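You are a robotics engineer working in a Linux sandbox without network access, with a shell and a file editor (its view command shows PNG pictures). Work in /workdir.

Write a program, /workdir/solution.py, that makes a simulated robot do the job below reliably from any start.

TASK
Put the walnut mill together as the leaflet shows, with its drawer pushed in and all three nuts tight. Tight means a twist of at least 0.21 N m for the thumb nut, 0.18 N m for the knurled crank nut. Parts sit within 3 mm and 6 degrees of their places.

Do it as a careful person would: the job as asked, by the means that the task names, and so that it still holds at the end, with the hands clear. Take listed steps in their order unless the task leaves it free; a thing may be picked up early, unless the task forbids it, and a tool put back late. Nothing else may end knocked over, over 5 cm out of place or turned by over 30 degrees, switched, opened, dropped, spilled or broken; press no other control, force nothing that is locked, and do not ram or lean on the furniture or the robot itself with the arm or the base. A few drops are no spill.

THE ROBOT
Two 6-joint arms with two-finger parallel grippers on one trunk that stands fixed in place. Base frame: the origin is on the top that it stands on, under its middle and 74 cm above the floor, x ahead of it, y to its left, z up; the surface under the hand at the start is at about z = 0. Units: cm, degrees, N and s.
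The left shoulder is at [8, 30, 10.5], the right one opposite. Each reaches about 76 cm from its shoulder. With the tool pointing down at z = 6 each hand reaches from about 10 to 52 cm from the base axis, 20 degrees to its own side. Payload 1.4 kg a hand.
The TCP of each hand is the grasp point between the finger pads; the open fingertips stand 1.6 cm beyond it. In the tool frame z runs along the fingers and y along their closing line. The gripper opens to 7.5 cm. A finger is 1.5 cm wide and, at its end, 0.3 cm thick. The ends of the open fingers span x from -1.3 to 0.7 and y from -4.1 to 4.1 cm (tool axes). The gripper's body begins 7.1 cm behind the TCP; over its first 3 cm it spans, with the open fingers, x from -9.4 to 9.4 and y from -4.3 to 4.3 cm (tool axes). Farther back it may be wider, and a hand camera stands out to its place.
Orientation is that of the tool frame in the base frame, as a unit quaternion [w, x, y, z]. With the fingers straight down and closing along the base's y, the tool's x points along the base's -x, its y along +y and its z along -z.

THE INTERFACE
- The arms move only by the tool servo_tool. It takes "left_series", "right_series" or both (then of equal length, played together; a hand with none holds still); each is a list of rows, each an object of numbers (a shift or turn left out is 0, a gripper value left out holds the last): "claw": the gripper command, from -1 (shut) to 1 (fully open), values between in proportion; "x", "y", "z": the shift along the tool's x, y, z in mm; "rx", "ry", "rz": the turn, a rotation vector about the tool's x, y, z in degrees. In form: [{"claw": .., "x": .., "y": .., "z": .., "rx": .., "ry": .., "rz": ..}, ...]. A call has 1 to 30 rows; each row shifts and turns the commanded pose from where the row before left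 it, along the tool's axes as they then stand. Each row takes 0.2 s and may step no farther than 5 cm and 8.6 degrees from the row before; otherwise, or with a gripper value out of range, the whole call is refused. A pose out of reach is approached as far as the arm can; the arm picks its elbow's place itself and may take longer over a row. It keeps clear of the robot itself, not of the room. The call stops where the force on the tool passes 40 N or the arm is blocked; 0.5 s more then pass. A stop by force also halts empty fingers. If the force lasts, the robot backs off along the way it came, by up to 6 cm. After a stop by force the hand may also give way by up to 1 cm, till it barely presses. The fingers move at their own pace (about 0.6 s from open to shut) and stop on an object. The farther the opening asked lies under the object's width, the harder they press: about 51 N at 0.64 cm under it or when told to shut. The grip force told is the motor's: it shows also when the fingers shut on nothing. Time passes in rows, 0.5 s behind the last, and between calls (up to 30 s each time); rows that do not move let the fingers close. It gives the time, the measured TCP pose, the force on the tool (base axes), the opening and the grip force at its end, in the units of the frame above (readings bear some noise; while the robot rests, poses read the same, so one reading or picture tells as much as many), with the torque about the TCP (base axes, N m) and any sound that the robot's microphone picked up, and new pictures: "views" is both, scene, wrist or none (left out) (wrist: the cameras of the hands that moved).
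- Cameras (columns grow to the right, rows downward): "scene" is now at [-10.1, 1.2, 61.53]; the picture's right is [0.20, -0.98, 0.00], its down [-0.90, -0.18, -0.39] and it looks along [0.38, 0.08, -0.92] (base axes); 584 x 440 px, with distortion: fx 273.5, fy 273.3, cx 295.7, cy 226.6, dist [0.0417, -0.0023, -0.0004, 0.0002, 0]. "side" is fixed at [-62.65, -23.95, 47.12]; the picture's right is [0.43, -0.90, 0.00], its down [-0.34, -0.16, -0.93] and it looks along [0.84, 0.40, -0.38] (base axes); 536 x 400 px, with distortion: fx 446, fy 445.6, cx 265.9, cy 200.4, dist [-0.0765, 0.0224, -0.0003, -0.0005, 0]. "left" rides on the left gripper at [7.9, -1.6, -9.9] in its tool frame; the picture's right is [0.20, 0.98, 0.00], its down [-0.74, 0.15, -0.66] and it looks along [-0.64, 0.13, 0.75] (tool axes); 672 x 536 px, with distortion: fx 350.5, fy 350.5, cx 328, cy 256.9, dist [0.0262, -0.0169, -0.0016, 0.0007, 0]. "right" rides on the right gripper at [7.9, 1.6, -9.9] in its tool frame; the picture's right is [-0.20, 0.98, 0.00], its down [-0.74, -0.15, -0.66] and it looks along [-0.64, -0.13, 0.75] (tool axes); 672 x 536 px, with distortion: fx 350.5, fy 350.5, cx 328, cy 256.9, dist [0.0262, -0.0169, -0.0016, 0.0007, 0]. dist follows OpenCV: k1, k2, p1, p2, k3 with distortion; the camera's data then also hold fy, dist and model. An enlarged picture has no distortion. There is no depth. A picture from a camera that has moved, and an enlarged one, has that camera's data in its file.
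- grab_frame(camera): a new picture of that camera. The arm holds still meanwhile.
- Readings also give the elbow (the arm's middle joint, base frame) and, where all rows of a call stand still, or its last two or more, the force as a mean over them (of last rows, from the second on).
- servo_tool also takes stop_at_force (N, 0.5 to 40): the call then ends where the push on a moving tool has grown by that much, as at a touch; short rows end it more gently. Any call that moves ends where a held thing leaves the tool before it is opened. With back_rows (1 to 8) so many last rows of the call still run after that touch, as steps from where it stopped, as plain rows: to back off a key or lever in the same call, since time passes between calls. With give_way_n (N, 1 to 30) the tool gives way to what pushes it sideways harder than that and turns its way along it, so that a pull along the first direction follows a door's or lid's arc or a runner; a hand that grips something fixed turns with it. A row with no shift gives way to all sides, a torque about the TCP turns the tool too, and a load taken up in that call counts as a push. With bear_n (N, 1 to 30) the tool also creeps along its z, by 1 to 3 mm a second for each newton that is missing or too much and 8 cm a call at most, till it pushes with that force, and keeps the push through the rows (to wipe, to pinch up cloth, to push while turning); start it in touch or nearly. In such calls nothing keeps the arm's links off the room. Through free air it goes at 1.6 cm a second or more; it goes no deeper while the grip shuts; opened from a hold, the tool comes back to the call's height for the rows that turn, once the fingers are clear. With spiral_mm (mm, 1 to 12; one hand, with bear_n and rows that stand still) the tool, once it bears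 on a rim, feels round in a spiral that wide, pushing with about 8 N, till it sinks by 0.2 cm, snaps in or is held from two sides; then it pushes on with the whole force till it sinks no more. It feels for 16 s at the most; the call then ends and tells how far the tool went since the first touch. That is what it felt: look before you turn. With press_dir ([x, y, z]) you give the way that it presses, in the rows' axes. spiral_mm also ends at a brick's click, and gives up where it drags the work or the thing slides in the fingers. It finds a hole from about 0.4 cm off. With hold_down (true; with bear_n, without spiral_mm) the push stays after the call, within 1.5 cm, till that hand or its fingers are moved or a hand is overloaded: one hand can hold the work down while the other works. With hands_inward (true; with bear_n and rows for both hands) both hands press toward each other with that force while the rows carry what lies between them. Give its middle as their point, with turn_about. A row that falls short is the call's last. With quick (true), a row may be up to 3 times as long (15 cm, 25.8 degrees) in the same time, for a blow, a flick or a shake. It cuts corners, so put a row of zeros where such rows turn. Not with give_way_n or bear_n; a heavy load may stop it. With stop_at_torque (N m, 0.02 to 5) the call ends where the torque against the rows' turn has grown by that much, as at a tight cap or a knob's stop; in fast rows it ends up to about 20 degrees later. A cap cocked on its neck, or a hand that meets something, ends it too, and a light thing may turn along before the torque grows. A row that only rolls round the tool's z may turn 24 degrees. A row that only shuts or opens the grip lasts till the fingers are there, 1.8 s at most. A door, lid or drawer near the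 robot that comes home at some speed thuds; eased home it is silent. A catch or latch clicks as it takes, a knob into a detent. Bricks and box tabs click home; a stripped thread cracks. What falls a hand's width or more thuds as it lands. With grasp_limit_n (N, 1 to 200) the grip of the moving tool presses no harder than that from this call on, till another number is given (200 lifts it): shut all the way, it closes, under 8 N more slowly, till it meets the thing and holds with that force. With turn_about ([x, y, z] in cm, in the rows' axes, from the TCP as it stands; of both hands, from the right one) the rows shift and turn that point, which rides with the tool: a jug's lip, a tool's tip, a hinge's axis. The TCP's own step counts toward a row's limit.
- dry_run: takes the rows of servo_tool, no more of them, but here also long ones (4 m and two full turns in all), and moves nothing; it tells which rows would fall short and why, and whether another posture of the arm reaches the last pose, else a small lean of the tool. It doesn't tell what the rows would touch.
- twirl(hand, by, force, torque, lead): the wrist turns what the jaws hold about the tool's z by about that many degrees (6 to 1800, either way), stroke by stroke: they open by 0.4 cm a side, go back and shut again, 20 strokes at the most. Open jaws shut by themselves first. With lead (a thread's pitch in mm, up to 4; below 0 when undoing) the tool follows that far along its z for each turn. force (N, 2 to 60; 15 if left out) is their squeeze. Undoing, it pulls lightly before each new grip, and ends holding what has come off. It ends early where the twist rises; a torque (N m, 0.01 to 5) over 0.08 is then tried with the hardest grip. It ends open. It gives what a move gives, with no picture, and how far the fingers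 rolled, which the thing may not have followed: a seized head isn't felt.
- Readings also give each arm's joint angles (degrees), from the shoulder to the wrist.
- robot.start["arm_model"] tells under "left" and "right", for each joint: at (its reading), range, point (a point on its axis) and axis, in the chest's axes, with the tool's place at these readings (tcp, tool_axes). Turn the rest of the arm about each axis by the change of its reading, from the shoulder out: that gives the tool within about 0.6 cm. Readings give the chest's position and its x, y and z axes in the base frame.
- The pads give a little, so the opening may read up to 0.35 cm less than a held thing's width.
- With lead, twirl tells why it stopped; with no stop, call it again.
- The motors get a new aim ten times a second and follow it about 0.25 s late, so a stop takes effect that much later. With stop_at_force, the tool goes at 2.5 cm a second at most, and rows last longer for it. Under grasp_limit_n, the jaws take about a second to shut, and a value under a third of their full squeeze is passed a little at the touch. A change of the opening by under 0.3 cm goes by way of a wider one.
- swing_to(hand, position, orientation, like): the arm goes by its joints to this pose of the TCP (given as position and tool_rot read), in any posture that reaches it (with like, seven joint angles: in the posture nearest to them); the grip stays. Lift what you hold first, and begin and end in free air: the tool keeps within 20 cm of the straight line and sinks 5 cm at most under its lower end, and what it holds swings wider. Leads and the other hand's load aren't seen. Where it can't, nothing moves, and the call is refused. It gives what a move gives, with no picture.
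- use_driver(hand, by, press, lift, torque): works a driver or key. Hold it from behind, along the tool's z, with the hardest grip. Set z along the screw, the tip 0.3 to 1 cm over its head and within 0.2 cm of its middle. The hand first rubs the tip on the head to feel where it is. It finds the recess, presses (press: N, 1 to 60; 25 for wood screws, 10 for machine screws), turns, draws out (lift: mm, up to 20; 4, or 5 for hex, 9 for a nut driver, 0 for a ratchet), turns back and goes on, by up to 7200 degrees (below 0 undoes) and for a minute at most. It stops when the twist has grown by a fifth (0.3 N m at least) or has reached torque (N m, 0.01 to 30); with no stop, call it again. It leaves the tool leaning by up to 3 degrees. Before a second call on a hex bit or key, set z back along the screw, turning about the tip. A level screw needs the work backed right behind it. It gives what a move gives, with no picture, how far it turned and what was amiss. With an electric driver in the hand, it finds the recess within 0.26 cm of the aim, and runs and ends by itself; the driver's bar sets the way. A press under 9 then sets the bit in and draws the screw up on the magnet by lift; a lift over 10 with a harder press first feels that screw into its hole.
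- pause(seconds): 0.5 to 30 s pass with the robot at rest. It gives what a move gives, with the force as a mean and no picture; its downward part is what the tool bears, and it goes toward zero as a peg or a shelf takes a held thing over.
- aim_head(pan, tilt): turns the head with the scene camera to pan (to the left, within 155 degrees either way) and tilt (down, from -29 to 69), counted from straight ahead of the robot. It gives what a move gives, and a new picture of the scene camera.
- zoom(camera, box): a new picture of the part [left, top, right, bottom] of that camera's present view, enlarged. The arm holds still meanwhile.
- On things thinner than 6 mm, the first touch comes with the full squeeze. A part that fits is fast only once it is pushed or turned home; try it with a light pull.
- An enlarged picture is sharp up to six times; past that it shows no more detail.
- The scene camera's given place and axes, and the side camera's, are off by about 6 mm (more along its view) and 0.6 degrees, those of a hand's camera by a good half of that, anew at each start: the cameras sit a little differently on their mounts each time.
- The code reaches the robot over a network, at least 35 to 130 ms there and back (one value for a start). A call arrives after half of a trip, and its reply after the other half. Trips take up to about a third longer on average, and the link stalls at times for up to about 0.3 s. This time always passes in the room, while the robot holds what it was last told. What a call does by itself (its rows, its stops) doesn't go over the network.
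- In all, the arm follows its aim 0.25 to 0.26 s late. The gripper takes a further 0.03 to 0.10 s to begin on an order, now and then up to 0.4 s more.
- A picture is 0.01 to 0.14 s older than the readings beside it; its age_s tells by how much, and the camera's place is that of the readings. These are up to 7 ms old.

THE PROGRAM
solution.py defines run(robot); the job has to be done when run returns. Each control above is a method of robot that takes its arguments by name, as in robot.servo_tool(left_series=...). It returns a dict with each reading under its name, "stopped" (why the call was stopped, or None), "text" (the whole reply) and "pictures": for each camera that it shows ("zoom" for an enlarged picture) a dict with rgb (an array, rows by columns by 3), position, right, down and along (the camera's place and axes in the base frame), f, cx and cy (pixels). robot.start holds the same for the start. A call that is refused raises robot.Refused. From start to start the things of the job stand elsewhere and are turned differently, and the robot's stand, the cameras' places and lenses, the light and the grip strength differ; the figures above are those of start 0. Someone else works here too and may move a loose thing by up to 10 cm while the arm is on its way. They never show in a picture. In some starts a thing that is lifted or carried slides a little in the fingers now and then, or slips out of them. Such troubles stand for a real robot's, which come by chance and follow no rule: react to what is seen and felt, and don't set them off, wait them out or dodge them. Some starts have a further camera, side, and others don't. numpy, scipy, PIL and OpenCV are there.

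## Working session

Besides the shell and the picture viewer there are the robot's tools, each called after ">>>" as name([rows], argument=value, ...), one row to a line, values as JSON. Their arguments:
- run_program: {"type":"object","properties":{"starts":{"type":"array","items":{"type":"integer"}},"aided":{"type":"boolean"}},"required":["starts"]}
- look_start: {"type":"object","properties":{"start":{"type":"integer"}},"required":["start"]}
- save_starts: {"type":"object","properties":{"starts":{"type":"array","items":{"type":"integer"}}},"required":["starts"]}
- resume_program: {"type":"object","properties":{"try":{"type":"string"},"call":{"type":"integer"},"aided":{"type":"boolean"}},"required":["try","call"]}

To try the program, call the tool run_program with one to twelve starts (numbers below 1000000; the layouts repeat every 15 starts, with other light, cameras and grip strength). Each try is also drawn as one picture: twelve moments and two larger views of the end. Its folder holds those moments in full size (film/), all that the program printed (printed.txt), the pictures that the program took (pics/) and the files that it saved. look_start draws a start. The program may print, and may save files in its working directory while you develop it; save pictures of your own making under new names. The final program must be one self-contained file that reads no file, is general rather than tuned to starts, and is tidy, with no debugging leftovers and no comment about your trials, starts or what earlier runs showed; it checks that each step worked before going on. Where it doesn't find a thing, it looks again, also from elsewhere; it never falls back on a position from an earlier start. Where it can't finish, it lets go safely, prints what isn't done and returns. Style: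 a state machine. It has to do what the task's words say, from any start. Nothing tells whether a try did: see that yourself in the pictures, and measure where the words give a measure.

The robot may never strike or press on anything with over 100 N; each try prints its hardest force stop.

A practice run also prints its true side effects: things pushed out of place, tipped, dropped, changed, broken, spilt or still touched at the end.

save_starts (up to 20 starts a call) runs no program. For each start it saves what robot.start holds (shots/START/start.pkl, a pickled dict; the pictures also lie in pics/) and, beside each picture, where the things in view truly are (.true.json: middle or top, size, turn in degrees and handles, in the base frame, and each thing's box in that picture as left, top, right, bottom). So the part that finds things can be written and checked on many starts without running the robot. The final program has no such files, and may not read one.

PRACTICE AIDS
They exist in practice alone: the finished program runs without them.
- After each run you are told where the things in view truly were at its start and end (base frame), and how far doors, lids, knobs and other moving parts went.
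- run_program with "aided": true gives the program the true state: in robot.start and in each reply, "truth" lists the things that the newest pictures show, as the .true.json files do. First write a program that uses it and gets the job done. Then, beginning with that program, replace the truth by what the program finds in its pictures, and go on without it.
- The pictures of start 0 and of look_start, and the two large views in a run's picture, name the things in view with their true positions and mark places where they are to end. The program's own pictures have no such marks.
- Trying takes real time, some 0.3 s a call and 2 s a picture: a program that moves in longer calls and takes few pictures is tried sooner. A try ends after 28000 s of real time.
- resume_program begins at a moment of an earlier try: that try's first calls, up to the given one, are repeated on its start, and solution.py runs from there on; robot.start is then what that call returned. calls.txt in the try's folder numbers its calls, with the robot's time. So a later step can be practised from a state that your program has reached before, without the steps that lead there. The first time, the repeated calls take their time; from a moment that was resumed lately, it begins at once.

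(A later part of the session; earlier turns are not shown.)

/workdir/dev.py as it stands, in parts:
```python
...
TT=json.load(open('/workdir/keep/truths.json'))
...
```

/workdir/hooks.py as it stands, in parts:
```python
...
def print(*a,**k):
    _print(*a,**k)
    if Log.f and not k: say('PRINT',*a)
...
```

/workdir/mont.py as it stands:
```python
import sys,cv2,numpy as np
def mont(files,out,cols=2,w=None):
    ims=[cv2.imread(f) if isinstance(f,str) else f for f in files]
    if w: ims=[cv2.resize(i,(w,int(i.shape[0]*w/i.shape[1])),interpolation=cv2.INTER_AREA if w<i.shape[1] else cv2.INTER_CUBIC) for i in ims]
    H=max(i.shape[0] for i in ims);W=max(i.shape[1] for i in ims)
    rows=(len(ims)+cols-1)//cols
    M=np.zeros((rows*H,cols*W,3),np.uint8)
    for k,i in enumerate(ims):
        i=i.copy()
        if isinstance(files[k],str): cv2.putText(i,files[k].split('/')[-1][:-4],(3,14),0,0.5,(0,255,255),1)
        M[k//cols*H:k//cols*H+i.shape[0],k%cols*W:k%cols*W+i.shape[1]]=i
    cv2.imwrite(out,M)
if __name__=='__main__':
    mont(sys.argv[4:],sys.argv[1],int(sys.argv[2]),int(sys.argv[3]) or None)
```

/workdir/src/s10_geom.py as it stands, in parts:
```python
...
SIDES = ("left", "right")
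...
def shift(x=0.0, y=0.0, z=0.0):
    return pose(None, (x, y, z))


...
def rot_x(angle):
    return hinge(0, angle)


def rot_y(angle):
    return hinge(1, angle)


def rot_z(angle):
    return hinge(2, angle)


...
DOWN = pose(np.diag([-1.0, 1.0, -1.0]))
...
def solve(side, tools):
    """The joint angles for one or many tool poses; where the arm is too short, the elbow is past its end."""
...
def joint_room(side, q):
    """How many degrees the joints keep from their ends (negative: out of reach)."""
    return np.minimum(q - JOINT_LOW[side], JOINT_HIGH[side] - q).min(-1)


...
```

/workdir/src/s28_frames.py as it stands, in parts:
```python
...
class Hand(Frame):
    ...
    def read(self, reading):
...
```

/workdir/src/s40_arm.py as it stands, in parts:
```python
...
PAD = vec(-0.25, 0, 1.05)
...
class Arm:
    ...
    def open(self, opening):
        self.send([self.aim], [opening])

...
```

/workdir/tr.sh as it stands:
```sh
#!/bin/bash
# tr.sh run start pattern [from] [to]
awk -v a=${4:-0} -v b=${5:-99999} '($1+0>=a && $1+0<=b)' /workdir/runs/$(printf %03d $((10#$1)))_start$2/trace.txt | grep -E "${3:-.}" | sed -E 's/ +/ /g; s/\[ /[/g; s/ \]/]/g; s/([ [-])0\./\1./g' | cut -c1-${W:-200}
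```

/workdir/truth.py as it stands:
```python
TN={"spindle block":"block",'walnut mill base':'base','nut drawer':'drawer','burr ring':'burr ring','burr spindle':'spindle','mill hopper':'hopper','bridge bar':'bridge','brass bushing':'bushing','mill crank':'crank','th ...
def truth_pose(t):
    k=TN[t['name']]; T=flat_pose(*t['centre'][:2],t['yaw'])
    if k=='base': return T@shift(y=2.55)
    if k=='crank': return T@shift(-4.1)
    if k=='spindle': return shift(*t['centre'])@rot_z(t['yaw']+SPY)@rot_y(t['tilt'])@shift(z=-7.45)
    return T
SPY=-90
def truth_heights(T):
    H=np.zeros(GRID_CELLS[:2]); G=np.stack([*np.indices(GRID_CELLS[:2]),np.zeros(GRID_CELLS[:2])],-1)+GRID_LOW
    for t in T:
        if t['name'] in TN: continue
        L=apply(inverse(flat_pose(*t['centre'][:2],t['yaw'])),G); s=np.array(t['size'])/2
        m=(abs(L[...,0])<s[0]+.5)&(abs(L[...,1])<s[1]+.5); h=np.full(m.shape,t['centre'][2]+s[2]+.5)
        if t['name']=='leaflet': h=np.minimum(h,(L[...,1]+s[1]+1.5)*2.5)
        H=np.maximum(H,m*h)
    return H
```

```bash
cd /workdir; ./tr.sh 18 21 . 337 352 | cut -c1-170; echo; ./tr.sh 18 21 'press<push' 353 440| cut -c1-170; echo;  ./tr.sh 18 29 . 229 247 | cut -c1-170; ./tr.sh 18 29 'press<push' 248 300| cut -c1-170; cat runs/013_start6/printed.txt | tail -5; grep -A0 -E "pad|base" runs/013_start6/trace.txt | tail -42 | cut -c1-200
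```

```text
337 LOOK True 1 hopper=0.85 base=0.78 .8/0.8/0.9/0.9 dhand [.02 -.04 .01] dlocal [-.19 -. -.01 -.77 .4 -3.42] true-est [-.07 -.09 -.07] tilt 0/0.5
337 STATE choose hopper t=681 cpu=68 
337 STATE advance hopper t=681 cpu=68 
337 STATE choose bridge t=681 cpu=68 
337 STATE push bridge t=817 cpu=202 
338 move<travel r 21 pad [30.8 -38.72 31.82] lag [.22 .24 .01] w 7.5 F [.9 .1 .9] Tz .0 
339 move<travel l 28 pad [29.67 31.81 5.62] lag [-. -.04 .02] w .0 F [.3 -.3 -.5] Tz .01 
341 LOOK True 1 base=0.81 .8/0.8 dhand [.02 .07 -.22] dlocal [-.03 -.03 . . . -.18] true-est [-.03 -.16 -.03] tilt 0/0.0
342 move<reach l 6 pad [31.68 29.98 2.51] lag [.05 -.01 .15] w .0 F [.1 .7 1.5] Tz -.04 
344 LOOK True 1 base=0.82 .8/0.8 dhand [.02 .09 -.02] dlocal [-. -. . . . -.02] true-est [-.03 -.16 -.03] tilt 0/0.0
345 move<reach l 3 pad [32.44 29.16 1.07] lag [-.01 -.01 .09] w .0 F [-.4 .3 .1] Tz -.03 
346 !! stopped in row 25 (left hand): the force on the tool passed its limit at 40 N (the readings are from after the stop); the commanded pose is now the measured one
346 press<push l 36 pad [32.36 28.52 .89] lag [. . .] w .0 F [-2. .8 4.3] Tz .04 
347 press<push l 4 pad [32.47 28.53 .9] lag [-. -.82 .01] w .0 F [1.2 -1.3 -.8] Tz .1 
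348 relax<let_go l 4 pad [32.48 28.26 .89] lag [.01 -.28 -.01] w .0 F [-1. 3.1 3.5] Tz -.02 
349 move<let_go l 7 pad [29.66 29.81 5.52] lag [-.17 -.32 -.43] w .0 F [-.1 -.4 -.9] Tz .03 
350 open<push l 1 pad [29.66 29.85 5.53] lag [. .04 .01] w 2.99 F [-.1 -.3 -.6] Tz .03 
352 LOOK True 4 base=0.78 .8/0.7 dhand [-.01 -.02 .01] dlocal [-7.81 .05 . . . -.47] true-est [-.06 -.09 -.03] tilt 0/0.0
352 STATE choose bridge t=874 cpu=205 
352 STATE push bridge t=1013 cpu=338 

360 press<push l 36 pad [32.58 28.29 1.15] lag [. . .] w .0 F [-.6 .3 4.5] Tz .0 
361 press<push l 4 pad [32.51 28.27 .91] lag [-.21 -.84 -.27] w .0 F [-.2 -4.2 -1.7] Tz .12 
375 press<push l 37 pad [32.81 28.11 1.05] lag [. . .] w .0 F [-2.3 1.2 2.1] Tz .04 
376 press<push l 4 pad [32.74 28.02 .88] lag [-.19 -.92 -.2] w .0 F [.2 -1.4 .3] Tz .02 
395 press<push l 38 pad [33.24 27.91 1.16] lag [. . .] w .0 F [-.4 1. 2.9] Tz .0 
396 press<push l 4 pad [33.28 27.82 .9] lag [-.09 -.91 -.28] w .0 F [-.3 -.7 .7] Tz .04 
414 press<push l 38 pad [33.85 27.09 1.28] lag [. . .] w .0 F [-1.3 .7 1.9] Tz -.01 
415 press<push l 4 pad [33.68 27.25 .9] lag [-.29 -.66 -.4] w .0 F [-.6 -1.6 .9] Tz .03 
432 press<push l 46 pad [22.41 13.34 .98] lag [-10.15 4.41 -.95] w .0 F [-20.9 4.2 8.9] Tz -.14 
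434 press<push l 46 pad [21.48 13.24 .88] lag [-.13 -.21 -.13] w .0 F [-.4 1.7 .4] Tz .02 

229 LOOK True 1 hopper=0.88 base=0.82 .9/0.8/0.9 dhand [.11 -.05 -.02] dlocal [.12 -. -.05 -.19 . 2.28] true-est [.05 .03 -.07] tilt 0/0.3
229 STATE choose hopper t=451 cpu=51 
229 STATE advance hopper t=451 cpu=51 
229 STATE choose bridge t=451 cpu=51 
229 STATE push bridge t=508 cpu=107 
230 move<travel r 20 pad [9.95 14.01 7.11] lag [-.08 -.19 .89] w .0 F [.2 .3 1.7] Tz -.05 
231 move<travel r 3 pad [9.94 14.01 7.11] lag [-.08 -.19 .89] w .0 F [-1.1 .9 1.] Tz -.04 
233 LOOK True 1 base=0.82 .9/0.8 dhand [.05 -.24 -.22] dlocal [.02 .01 . . . -.15] true-est [.02 -. -.03] tilt 0/0.0
234 move<reach r 6 pad [11.02 15.97 2.41] lag [-.1 -.12 -.16] w .0 F [-.2 -1.3 1.3] Tz -.04 
236 LOOK True 1 base=0.84 .9/0.8 dhand [-.28 -.1 .01] dlocal [.01 . . . . -.14] true-est [.02 -.01 -.03] tilt 0/0.0
237 move<reach r 3 pad [11.53 16.85 .87] lag [-.06 -.05 -.14] w .0 F [-.1 -1.8 1.2] Tz -.04 
238 move<settle r 1 pad [11.6 17.02 .96] lag [.02 .14 -.02] w .0 F [.3 -1.5 -.5] Tz -.04 
239 move<settle r 1 pad [11.65 17.03 .95] lag [.06 .11 -.04] w .0 F [-.9 -3. 1.] Tz -.05 
240 move<settle r 1 pad [11.61 16.89 1.02] lag [.01 -.03 .03] w .0 F [.1 -2.2 -.4] Tz .01 
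241 press<push r 22 pad [12.62 17.21 .67] lag [-4.58 -.25 -.29] w .0 F [-10.3 -4.1 5.6] Tz -.07 
242 press<push r 21 pad [11.79 17.21 .77] lag [-.04 .07 .09] w .0 F [1.5 -7. -1.2] Tz .09 
243 relax<let_go r 4 pad [11.81 17.23 .81] lag [.02 .02 .04] w .0 F [.5 -.8 -.4] Tz .04 
244 move<let_go r 7 pad [10.87 14.8 5.64] lag [.02 -.01 -.56] w .0 F [.2 -.1 -1.2] Tz .01 
245 open<push r 1 pad [10.91 14.81 5.74] lag [.04 .01 .09] w 3.0 F [.4 .7 -1.2] Tz .03 
247 LOOK True 1 base=0.85 .9/0.8 dhand [.08 -.02 -.03] dlocal [-4.01 . . . . .08] true-est [.03 -.01 -.03] tilt 0/0.0
247 STATE choose bridge t=558 cpu=109 
247 STATE push bridge t=624 cpu=174 
255 press<push r 22 pad [12.66 16.99 .65] lag [-4.55 -.45 -.31] w .0 F [-11. -4.6 6.4] Tz -.08 
256 press<push r 21 pad [12.07 17. .71] lag [.19 .08 .05] w .0 F [1. -2.4 .] Tz -.03 
276 press<push r 22 pad [12.64 17.11 .69] lag [-4.61 -.32 -.27] w .0 F [-10.8 -2.8 4.1] Tz -.07 
277 press<push r 22 pad [11.88 17.15 .86] lag [.04 .11 .17] w .0 F [.2 1.3 -.3] Tz -.01 
295 press<push r 22 pad [12.61 17.27 .68] lag [-4.65 -.15 -.28] w .0 F [-10. -2.8 3.6] Tz -.06 
296 press<push r 22 pad [11.87 17.22 .89] lag [.05 .03 .21] w .0 F [-.3 -5.2 .2] Tz -.03 
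33 left pad [33.9  25.31 16.58] lag [-0.55  0.17 -1.51] rot 3.549543057178072 0.77 [4.7, -2.3, -11.7]
33 right pad [32.98 14.38 16.35] lag [-0.13 -0.09 -1.62] rot 2.2799745559439684 0.77 [-2.3, -0.2, -7.8]
34 [{'name': 'walnut mill base', 'centre': [30.8, 20.0, 9.4], 'size': [15.0, 18.0, 18.8], 'yaw': -95.0, 'tilt': 0, 'foot_top_z': [0.0, 18.8]}]
35 left pad [32.81 25.52 16.76] lag [-1.62  0.41 -1.38] rot 4.7235417069881 0.77 [0.2, -1.5, -19.5]
35 right pad [32.46 14.73 19.45] lag [-0.62  0.25  1.43] rot 1.3495904454088032 0.7 [0.1, 1.2, -1.2]
36 [{'name': 'walnut mill base', 'centre': [29.8, 20.2, 9.5], 'size': [15.0, 18.0, 18.8], 'yaw': -93.0, 'tilt': 1, 'foot_top_z': [0.0, 19.0]}]
37 left pad [33.05 25.71 16.96] lag [-1.38  0.59 -1.16] rot 4.278582609857313 0.77 [-2.9, -2.8, -22.9]
37 right pad [32.69 14.82 19.4 ] lag [-0.39  0.35  1.38] rot 2.326301122437932 0.7 [0.4, 3.1, 0.9]
38 [{'name': 'walnut mill base', 'centre': [30.0, 20.3, 9.6], 'size': [15.0, 18.0, 18.8], 'yaw': -93.0, 'tilt': 1, 'foot_top_z': [0.0, 19.2]}]
39 left pad [33.72 24.15 17.85] lag [-0.18  1.23 -0.14] rot 3.45667649260458 0.79 [1.6, 0.7, -16.0]
39 right pad [32.2  13.57 19.44] lag [1.55 0.88 1.37] rot 4.320568901758051 0.7 [3.5, 4.5, 4.0]
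40 [{'name': 'walnut mill base', 'centre': [30.3, 19.9, 10.0], 'size': [15.0, 18.0, 18.8], 'yaw': -97.0, 'tilt': 5, 'foot_top_z': [0.0, 20.0]}]
41 left pad [33.74 21.36 18.11] lag [0.45 0.79 0.15] rot 3.475332967958954 0.79 [-4.7, 0.8, -23.9]
41 right pad [30.05 11.31 19.48] lag [1.75 0.28 1.41] rot 4.565329007220622 0.7 [7.6, 8.4, 6.1]
42 [{'name': 'walnut mill base', 'centre': [29.6, 18.1, 10.1], 'size': [15.0, 18.0, 18.8], 'yaw': -109.0, 'tilt': 6, 'foot_top_z': [-0.1, 20.3]}]
43 left pad [32.98 18.78 18.33] lag [0.38 0.74 0.39] rot 3.6747270826508336 0.84 [-9.3, 0.0, -27.8]
43 right pad [27.29  9.57 19.45] lag [1.29 0.05 1.39] rot 4.113354354468364 0.7 [7.9, 6.9, 8.1]
44 [{'name': 'walnut mill base', 'centre': [28.2, 16.5, 10.2], 'size': [15.0, 18.0, 18.8], 'yaw': -121.0, 'tilt': 7, 'foot_top_z': [-0.1, 20.5]}]
45 left pad [32.28 15.8  18.38] lag [0.49 0.41 0.43] rot 2.7733052565713954 0.86 [-6.1, 1.6, -21.4]
45 right pad [24.77  8.01 19.54] lag [ 0.95 -0.14  1.5 ] rot 3.1894342356052334 0.72 [7.8, 2.0, 5.8]
46 [{'name': 'walnut mill base', 'centre': [27.0, 14.8, 10.3], 'size': [15.0, 18.0, 18.8], 'yaw': -134.0, 'tilt': 7, 'foot_top_z': [-0.1, 20.8]}]
47 left pad [33.2  15.22 18.41] lag [ 1.32 -0.16  2.57] rot 5.398153550399569 0.82 [-4.3, 4.2, -10.8]
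47 right pad [24.54  8.59 19.27] lag [0.76 0.45 3.18] rot 6.34549553932423 0.72 [10.2, 0.1, 13.3]
48 [{'name': 'walnut mill base', 'centre': [28.0, 15.0, 10.2], 'size': [15.0, 18.0, 18.8], 'yaw': -142.0, 'tilt': 8, 'foot_top_z': [-0.1, 20.6]}]
49 left pad [33.18 15.17 18.23] lag [ 1.3  -0.21  2.4 ] rot 5.455360165255258 0.79 [0.0, 10.2, -0.3]
49 right pad [24.6   8.58 18.94] lag [0.81 0.45 2.86] rot 6.471720507704171 0.72 [7.6, -3.1, 17.5]
50 [{'name': 'walnut mill base', 'centre': [28.0, 15.0, 10.2], 'size': [15.0, 18.0, 18.8], 'yaw': -142.0, 'tilt': 7, 'foot_top_z': [-0.1, 20.5]}]
--
51 left pad [33.37 16.05 17.83] lag [0. 0. 0.] rot 0.0 0.77 [2.0, 1.1, 1.7]
51 right pad [25.42  9.13 19.63] lag [0. 0. 0.] rot 0.0 0.72 [0.4, -0.6, -0.5]
52 [{'name': 'walnut mill base', 'centre': [28.1, 15.3, 10.0], 'size': [15.0, 18.0, 18.8], 'yaw': -140.0, 'tilt': 5, 'foot_top_z': [-0.1, 20.1]}]
--
54 [{'name': 'walnut mill base', 'centre': [28.8, 15.9, 9.4], 'size': [15.0, 18.0, 18.8], 'yaw': -140.0, 'tilt': 0, 'foot_top_z': [0.0, 18.8]}]
--
55   open<let_go l 1 pad [33.77 15.88 17.99] lag [ 0.38 -0.17  0.19] w 3.48 F [2.6 0.9 0.6] Tz 0.0 
--
56   move<let_go l 7 pad [32.35 16.76 23.65] lag [-0.08 -0.7   0.05] w 3.46 F [-1.3  1.3 -1.3] Tz 0.01 
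--
57   open<let_go r 1 pad [25.18  8.91 19.1 ] lag [-0.25 -0.23 -0.51] w 3.5 F [ 1.1 -0.4  0.2] Tz -0.07 
--
58   move<let_go r 7 pad [22.7   6.8  22.87] lag [-0.4  -0.28 -1.5 ] w 3.5 F [ 0.5 -0.6 -0.4] Tz 0.06 
59 [{'name': 'walnut mill base', 'centre': [28.8, 15.9, 9.4], 'size': [15.0, 18.0, 18.8], 'yaw': -140.0, 'tilt': 0, 'foot_top_z': [0.0, 18.8]}]
```

```bash
cd /workdir; cat > /tmp/t.py <<'E'
exec(open('/workdir/dev.py').read())
for n in (6,10,14,4,11,3):
    t=[t for t in TT[n] if 'base' in t['name']][0]; M=truth_pose(t); print('layout',n)
    for h,tl in ((7,0),(6,0),(6,20),(3.2,0),(3.2,5),(0,0)):
        o=f' h{h} tilt{tl}: '
        for side in SIDES:
          for leans in (range(-30,46,5),range(50,91,5)):
            C=[(x,fl,l,ti) for x in (-4.2,-2.5,0,2.5,4.2) for fl in (0,180) for l in leans for ti in {-tl,0,tl}]
            T=np.array([M@shift(x,0,16.95+h)@rot_x(ti)@rot_z(fl)@rot_y(-l)@DOWN@shift(*-PAD) for x,fl,l,ti in C]); q=solve(side,T); j=joint_room(side,q)-(abs(q[:,4])>70)*20; k=j.argmax()
            o+=f'{side[0]} {j[k]:4.0f} x{C[k][0]:4} f{C[k][1]:3} l{C[k][2]:3} | '
        print(o)
E
python3 /tmp/t.py
```

```text
layout 6
 h7 tilt0: l   -9 x 4.2 f180 l-30 | l  -10 x 4.2 f  0 l 50 | r   17 x 4.2 f180 l 45 | r   61 x-4.2 f180 l 80 | 
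 h6 tilt0: l   -6 x 4.2 f180 l-30 | l   -8 x 4.2 f  0 l 50 | r   25 x 4.2 f180 l 45 | r   62 x-4.2 f180 l 75 | 
 h6 tilt20: l   16 x 4.2 f  0 l 35 | l   15 x 4.2 f  0 l 50 | r   42 x 4.2 f180 l 45 | r   74 x 2.5 f180 l 65 | 
 h3.2 tilt0: l    1 x 4.2 f180 l-30 | l   -1 x 4.2 f  0 l 50 | r   35 x 4.2 f180 l 45 | r   63 x 2.5 f180 l 60 | 
 h3.2 tilt5: l    6 x 4.2 f180 l-30 | l    4 x 4.2 f  0 l 50 | r   38 x 4.2 f180 l 45 | r   66 x 2.5 f180 l 60 | 
 h0 tilt0: l    8 x 4.2 f180 l-30 | l    6 x 4.2 f  0 l 50 | r   44 x 4.2 f180 l 45 | r   64 x   0 f180 l 60 | 
layout 10
 h7 tilt0: l   -1 x 4.2 f  0 l 45 | l   -1 x 4.2 f  0 l 50 | r   -2 x-4.2 f  0 l 25 | r   76 x-4.2 f  0 l 80 | 
 h6 tilt0: l    1 x 4.2 f  0 l 45 | l    1 x 4.2 f  0 l 50 | r   -2 x-4.2 f  0 l 25 | r   75 x-4.2 f  0 l 75 | 
 h6 tilt20: l   22 x 4.2 f  0 l 45 | l   22 x 4.2 f  0 l 50 | r   -2 x-4.2 f  0 l 25 | r   77 x-4.2 f  0 l 75 | 
 h3.2 tilt0: l    7 x 4.2 f  0 l 45 | l    8 x 4.2 f  0 l 50 | r   11 x-4.2 f  0 l 45 | r   78 x-4.2 f  0 l 75 | 
 h3.2 tilt5: l   13 x 4.2 f  0 l 45 | l   13 x 4.2 f  0 l 50 | r   14 x-4.2 f  0 l 45 | r   78 x-4.2 f  0 l 75 | 
 h0 tilt0: l   15 x 4.2 f  0 l 45 | l   15 x 4.2 f  0 l 50 | r   31 x-4.2 f  0 l 45 | r   79 x-4.2 f  0 l 70 | 
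layout 14
 h7 tilt0: l   11 x 4.2 f  0 l 45 | l   17 x 4.2 f  0 l 70 | r  -10 x 4.2 f  0 l 45 | r   -2 x 2.5 f  0 l 70 | 
 h6 tilt0: l   13 x 4.2 f  0 l 45 | l   19 x 4.2 f  0 l 70 | r  -10 x 4.2 f  0 l 45 | r   -2 x 2.5 f  0 l 70 | 
 h6 tilt20: l   26 x 4.2 f  0 l 45 | l   33 x 4.2 f  0 l 65 | r   11 x 2.5 f  0 l 45 | r   30 x 4.2 f  0 l 60 | 
 h3.2 tilt0: l   19 x 4.2 f  0 l 45 | l   24 x 4.2 f  0 l 65 | r   -7 x 4.2 f  0 l 45 | r    9 x 4.2 f  0 l 70 | 
 h3.2 tilt5: l   22 x 4.2 f  0 l 45 | l   27 x 4.2 f  0 l 65 | r   -3 x 4.2 f  0 l 45 | r   21 x 4.2 f  0 l 70 | 
 h0 tilt0: l   25 x 4.2 f  0 l 45 | l   29 x 4.2 f  0 l 60 | r   -5 x 4.2 f  0 l 45 | r   20 x 4.2 f  0 l 70 | 
layout 4
 h7 tilt0: l    6 x 4.2 f  0 l 45 | l    7 x 4.2 f  0 l 55 | r   31 x 4.2 f180 l 45 | r   64 x-2.5 f180 l 65 | 
 h6 tilt0: l    8 x 4.2 f  0 l 45 | l    9 x 4.2 f  0 l 55 | r   34 x 4.2 f180 l 45 | r   64 x-4.2 f180 l 65 | 
 h6 tilt20: l   24 x 4.2 f  0 l 45 | l   26 x 4.2 f  0 l 55 | r   47 x 4.2 f180 l 45 | r   76 x-2.5 f180 l 65 | 
 h3.2 tilt0: l   14 x 4.2 f  0 l 45 | l   15 x 4.2 f  0 l 55 | r   41 x 4.2 f180 l 45 | r   65 x-2.5 f180 l 60 | 
 h3.2 tilt5: l   18 x 4.2 f  0 l 45 | l   19 x 4.2 f  0 l 55 | r   44 x 4.2 f180 l 45 | r   68 x-2.5 f180 l 60 | 
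 h0 tilt0: l   20 x 4.2 f  0 l 45 | l   22 x 4.2 f  0 l 55 | r   49 x 4.2 f180 l 45 | r   66 x-4.2 f180 l 60 | 
layout 11
 h7 tilt0: l   36 x-2.5 f  0 l 45 | l   69 x 4.2 f  0 l 65 | r   19 x-4.2 f180 l 45 | r   33 x-4.2 f180 l 65 | 
 h6 tilt0: l   38 x-2.5 f  0 l 45 | l   69 x 4.2 f  0 l 65 | r   21 x-4.2 f180 l 45 | r   34 x-4.2 f180 l 60 | 
 h6 tilt20: l   47 x-2.5 f  0 l 45 | l   71 x 4.2 f  0 l 60 | r   35 x-4.2 f180 l 45 | r   47 x-4.2 f180 l 60 | 
 h3.2 tilt0: l   45 x   0 f  0 l 45 | l   70 x 4.2 f  0 l 60 | r   27 x-4.2 f180 l 45 | r   38 x-4.2 f180 l 60 | 
 h3.2 tilt5: l   47 x   0 f  0 l 45 | l   72 x 4.2 f  0 l 60 | r   31 x-4.2 f180 l 45 | r   41 x-4.2 f180 l 60 | 
 h0 tilt0: l   52 x   0 f  0 l 45 | l   69 x 2.5 f  0 l 55 | r   34 x-4.2 f180 l 45 | r   42 x-4.2 f180 l 55 | 
layout 3
 h7 tilt0: l   39 x-2.5 f180 l 45 | l   64 x-4.2 f180 l 65 | r  -26 x 4.2 f  0 l 35 | r  -20 x 4.2 f  0 l 65 | 
 h6 tilt0: l   41 x-2.5 f180 l 45 | l   66 x-4.2 f180 l 60 | r  -20 x 4.2 f180 l-30 | r  -16 x 4.2 f  0 l 65 | 
 h6 tilt20: l   45 x-4.2 f180 l 45 | l   66 x-4.2 f180 l 60 | r   18 x 4.2 f  0 l 45 | r   19 x 4.2 f  0 l 55 | 
 h3.2 tilt0: l   48 x-4.2 f180 l 45 | l   64 x-4.2 f180 l 55 | r   -8 x 4.2 f180 l-30 | r   -6 x 4.2 f  0 l 60 | 
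 h3.2 tilt5: l   48 x-4.2 f180 l 45 | l   64 x-4.2 f180 l 55 | r    1 x 4.2 f180 l-30 | r    2 x 4.2 f  0 l 60 | 
 h0 tilt0: l   55 x-4.2 f180 l 45 | l   63 x-4.2 f180 l 50 | r    1 x 4.2 f180 l-30 | r    3 x 4.2 f  0 l 60 | 
```

```bash
cd /workdir; ls; wc -l src/*; cat build.sh; cat src/s10_geom.py
```

```text
__pycache__
bak
build.sh
dev.py
ed.py
exp
f.sh
hooks.py
keep
mont.py
ortho.py
pics
plot.py
runs
shots
solution.py
src
start0
tr.sh
truth.py
   245 src/s10_geom.py
   202 src/s20_shapes.py
    47 src/s25_parts.py
   158 src/s28_frames.py
   241 src/s30_fit.py
   193 src/s40_arm.py
    85 src/s45_kinds.py
    57 src/s47_steps.py
   413 src/s50_plan.py
   216 src/s70_skills.py
   357 src/s80_job.py
  2214 total
#!/bin/bash
# usage: build.sh "dict(cfg)" [experiment file]   |  build.sh final
cd /workdir
if [ "$1" = final ]; then cat src/s*.py > solution.py; else { cat src/s*.py hooks.py $2; echo "CFG=$1"; } > solution.py; fi
python3 -m py_compile solution.py && wc -l solution.py
import math
from collections import namedtuple
from contextlib import contextmanager
from functools import cached_property
from itertools import product

import cv2
import numpy as np
from scipy import fft, ndimage
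from scipy.sparse.csgraph import dijkstra
from scipy.spatial import ConvexHull
from scipy.spatial.distance import cdist
from scipy.spatial.transform import Rotation

# ----------------------------------------------------------------------------
# Geometry. Lengths are in cm, angles in degrees, poses are 4 x 4 matrices.
# ----------------------------------------------------------------------------

UP = np.array([0.0, 0.0, 1.0])
SIDES = ("left", "right")


def vec(*values):
    return np.array(values, float)


def norm(v):
    return float(np.linalg.norm(v))


def unit(v):
    return np.asarray(v, float) / max(norm(v), 1e-12)


def wrap(angle, period=360.0):
    return (angle + period / 2) % period - period / 2


def turn(rotvec):
    """The rotation matrix of a rotation vector."""
    return cv2.Rodrigues(np.radians(np.asarray(rotvec, float)))[0]


def rotvec_of(rot):
    return Rotation.from_matrix(rot[:3, :3]).as_rotvec(degrees=True)


def pose(rot=None, at=(0, 0, 0)):
    out = np.eye(4)
    if rot is not None:
        out[:3, :3] = rot[:3, :3]
    out[:3, 3] = at
    return out


def shift(x=0.0, y=0.0, z=0.0):
    return pose(None, (x, y, z))


def moved(poses, by):
    """One or many poses, shifted along the base's axes."""
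    out = np.array(poses)
    out[..., :3, 3] += by
    return out


def hinge(axis, angle):
    """Poses turned about a coordinate axis by one or many angles."""
    out = np.zeros(np.shape(angle) + (4, 4)) + np.eye(4)
    i, j = (axis + 1) % 3, (axis + 2) % 3
    out[..., i, i] = out[..., j, j] = np.cos(np.radians(angle))
    out[..., j, i] = np.sin(np.radians(angle))
    out[..., i, j] = -out[..., j, i]
    return out


def rot_x(angle):
    return hinge(0, angle)


def rot_y(angle):
    return hinge(1, angle)


def rot_z(angle):
    return hinge(2, angle)


def flat_pose(x, y, yaw=0.0, z=0.0):
    return shift(x, y, z) @ rot_z(yaw)


def twisted(twist):
    """The pose of six numbers: a shift and a rotation vector."""
    return pose(turn(twist[3:]), twist[:3])


def twist_of(t):
    return vec(*t[:3, 3], *rotvec_of(t))


def twist_map(t):
    """Takes a small twist of a frame to the twist of the pose t that hangs on it."""
    out = np.kron(np.eye(2), t[:3, :3].T)
    out[:3, 3:] = np.radians(t[:3, :3].T @ np.cross(np.eye(3), t[:3, 3]).T)
    return out


def inverse(t):
    return np.linalg.inv(t)


def apply(t, points):
    """Points moved by one pose, or by each of many."""
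    turned = np.asarray(points, float) @ np.swapaxes(t[..., :3, :3], -1, -2)
    return turned + (t[:3, 3] if t.ndim == 2 else t[..., None, :3, 3])


def yaw_of(t):
    return math.degrees(math.atan2(t[1, 0] - t[0, 1], t[0, 0] + t[1, 1]))


def bearing(v):
    return math.degrees(math.atan2(v[1], v[0]))


def heading(angle):
    return vec(math.cos(math.radians(angle)), math.sin(math.radians(angle)), 0)


def angle_between(a, b):
    return math.degrees(math.atan2(norm(np.cross(a, b)), float(np.dot(a, b))))


def tilt_of(t):
    return angle_between(t[:3, 2], UP)


def gap(a, b):
    """How far two poses lie apart: distance and angle."""
    return norm(a[:3, 3] - b[:3, 3]), norm(rotvec_of(a[:3, :3].T @ b[:3, :3]))


def blend(a, b, share):
    rot = a[:3, :3] @ turn(share * rotvec_of(a[:3, :3].T @ b[:3, :3]))
    return pose(rot, a[:3, 3] + share * (b[:3, 3] - a[:3, 3]))


def aligning(a, b):
    """The least rotation that takes the direction a to b."""
    return turn(unit(np.cross(a, b)) * angle_between(a, b))


def turned_about(rot, point):
    return pose(rot, point - rot[:3, :3] @ point)


DOWN = pose(np.diag([-1.0, 1.0, -1.0]))


def tool_pose(at, azimuth, lean=0.0):
    """The tool at a point, its fingers leaning from straight down toward an azimuth."""
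    return pose(rot_z(azimuth) @ rot_y(-lean) @ DOWN, at)


# ----------------------------------------------------------------------------
# Kinematics. Joints: swivel, shoulder, elbow, pitch, yaw, roll, counted alike for both arms.
# ----------------------------------------------------------------------------

ROOT = {"left": vec(6, 30, 10.5), "right": vec(6, -30, 10.5)}
SHOULDER_OUT, UPPER_ARM, FOREARM, FOREARM_RISE = 2.0, 26.4, 24.5, 6.0
WRIST, HAND, HAND_OFFSET = 7.4, 16.63, 4.4
JOINT_LOW = {"left": vec(-173, -88, 16, -88, -88, -118), "right": vec(-148, -88, 16, -88, -88, -118)}
JOINT_HIGH = {"left": vec(148, 118, 175, 88, 88, 118), "right": vec(173, 118, 175, 88, 88, 118)}


def joints_from_reading(side, reading):
    mirror = 1.0 if side == "right" else -1.0
    a = reading
    return vec(mirror * a[0], a[1], a[3], a[4], mirror * (a[5] - 90), mirror * a[6])


def links(side, q):
    """For one or many postures, the frames of swivel, upper arm, forearm, wrist, hand root, hand and tool."""
    q = np.moveaxis(np.asarray(q, float), -1, 0)
    swivel = shift(*ROOT[side]) @ rot_z(q[0])
    upper = swivel @ moved(rot_y(q[1]), (SHOULDER_OUT, 0, 0))
    fore = upper @ moved(rot_y(q[2] - 90), (0, 0, UPPER_ARM))
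    wrist = fore @ moved(rot_y(q[3] - 90), (FOREARM, 0, FOREARM_RISE))
    root = wrist @ moved(rot_x(-q[4]), (0, 0, -WRIST))
    hand = root @ rot_z(-q[5])
    tool = hand @ pose(DOWN, (-HAND_OFFSET, 0, -HAND))
    return swivel, upper, fore, wrist, root, hand, tool


def forward(side, q):
    return links(side, q)[-1]


def solve(side, tools):
    """The joint angles for one or many tool poses; where the arm is too short, the elbow is past its end."""
    tools = np.asarray(tools, float)
    x, z = tools[..., :3, 0], tools[..., :3, 2]
    w = tools[..., :3, 3] - HAND_OFFSET * x - HAND * z - ROOT[side]
    swivel = np.arctan2(w[..., 1], w[..., 0])
    c, s = np.cos(swivel), np.sin(swivel)
    z_out, z_side = z[..., 0] * c + z[..., 1] * s, z[..., 1] * c - z[..., 0] * s
    x_out, x_side = x[..., 0] * c + x[..., 1] * s, x[..., 1] * c - x[..., 0] * s
    lean = np.arctan2(z_out, -z[..., 2])
    yaw = -np.arcsin(np.clip(z_side, -1, 1))
    x_ahead = x_out * np.cos(lean) + x[..., 2] * np.sin(lean)
    x_up = x[..., 2] * np.cos(lean) - x_out * np.sin(lean)
    roll = np.arctan2(x_side * np.cos(yaw) - x_up * np.sin(yaw), -x_ahead)
    out = np.hypot(w[..., 0], w[..., 1]) - WRIST * np.sin(lean) - SHOULDER_OUT
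    up = w[..., 2] + WRIST * np.cos(lean)
    fore = math.hypot(FOREARM, FOREARM_RISE)
    bend = np.arccos(np.clip((out ** 2 + up ** 2 - UPPER_ARM ** 2 - fore ** 2) / (2 * UPPER_ARM * fore), -1, 1))
    shoulder = np.arctan2(out, up) - np.arctan2(fore * np.sin(bend), UPPER_ARM + fore * np.cos(bend))
    elbow = bend + math.atan2(FOREARM_RISE, FOREARM)
    pitch = math.pi - lean - shoulder - elbow
    return np.degrees(np.stack([swivel, shoulder, elbow, pitch, yaw, roll], -1))


def joint_room(side, q):
    """How many degrees the joints keep from their ends (negative: out of reach)."""
    return np.minimum(q - JOINT_LOW[side], JOINT_HIGH[side] - q).min(-1)


def read_tool(reply, side):
    w, x, y, z = reply[side + "_tool_rot"]
    return pose(Rotation.from_quat([x, y, z, w]).as_matrix(), reply[side + "_position"])


def row_between(a, b):
    """The servo row that takes the commanded pose a to b."""
    step = inverse(a) @ b
    return dict(zip(("x", "y", "z", "rx", "ry", "rz"), map(float, (*step[:3, 3] * 10, *rotvec_of(step)))))


def jacobian(side, q):
    """The tool's shift (cm) and turn (degrees), in base axes, for a degree of each joint."""
    *frames, tool = links(side, q)
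    axes = np.array([sign * f[:3, k] for f, k, sign in zip(frames, (2, 1, 1, 1, 0, 2), (1, 1, 1, 1, -1, -1))])
    arms = tool[:3, 3] - np.array([f[:3, 3] for f in frames])
    return np.vstack([np.radians(np.cross(axes, arms)).T, axes.T])
```

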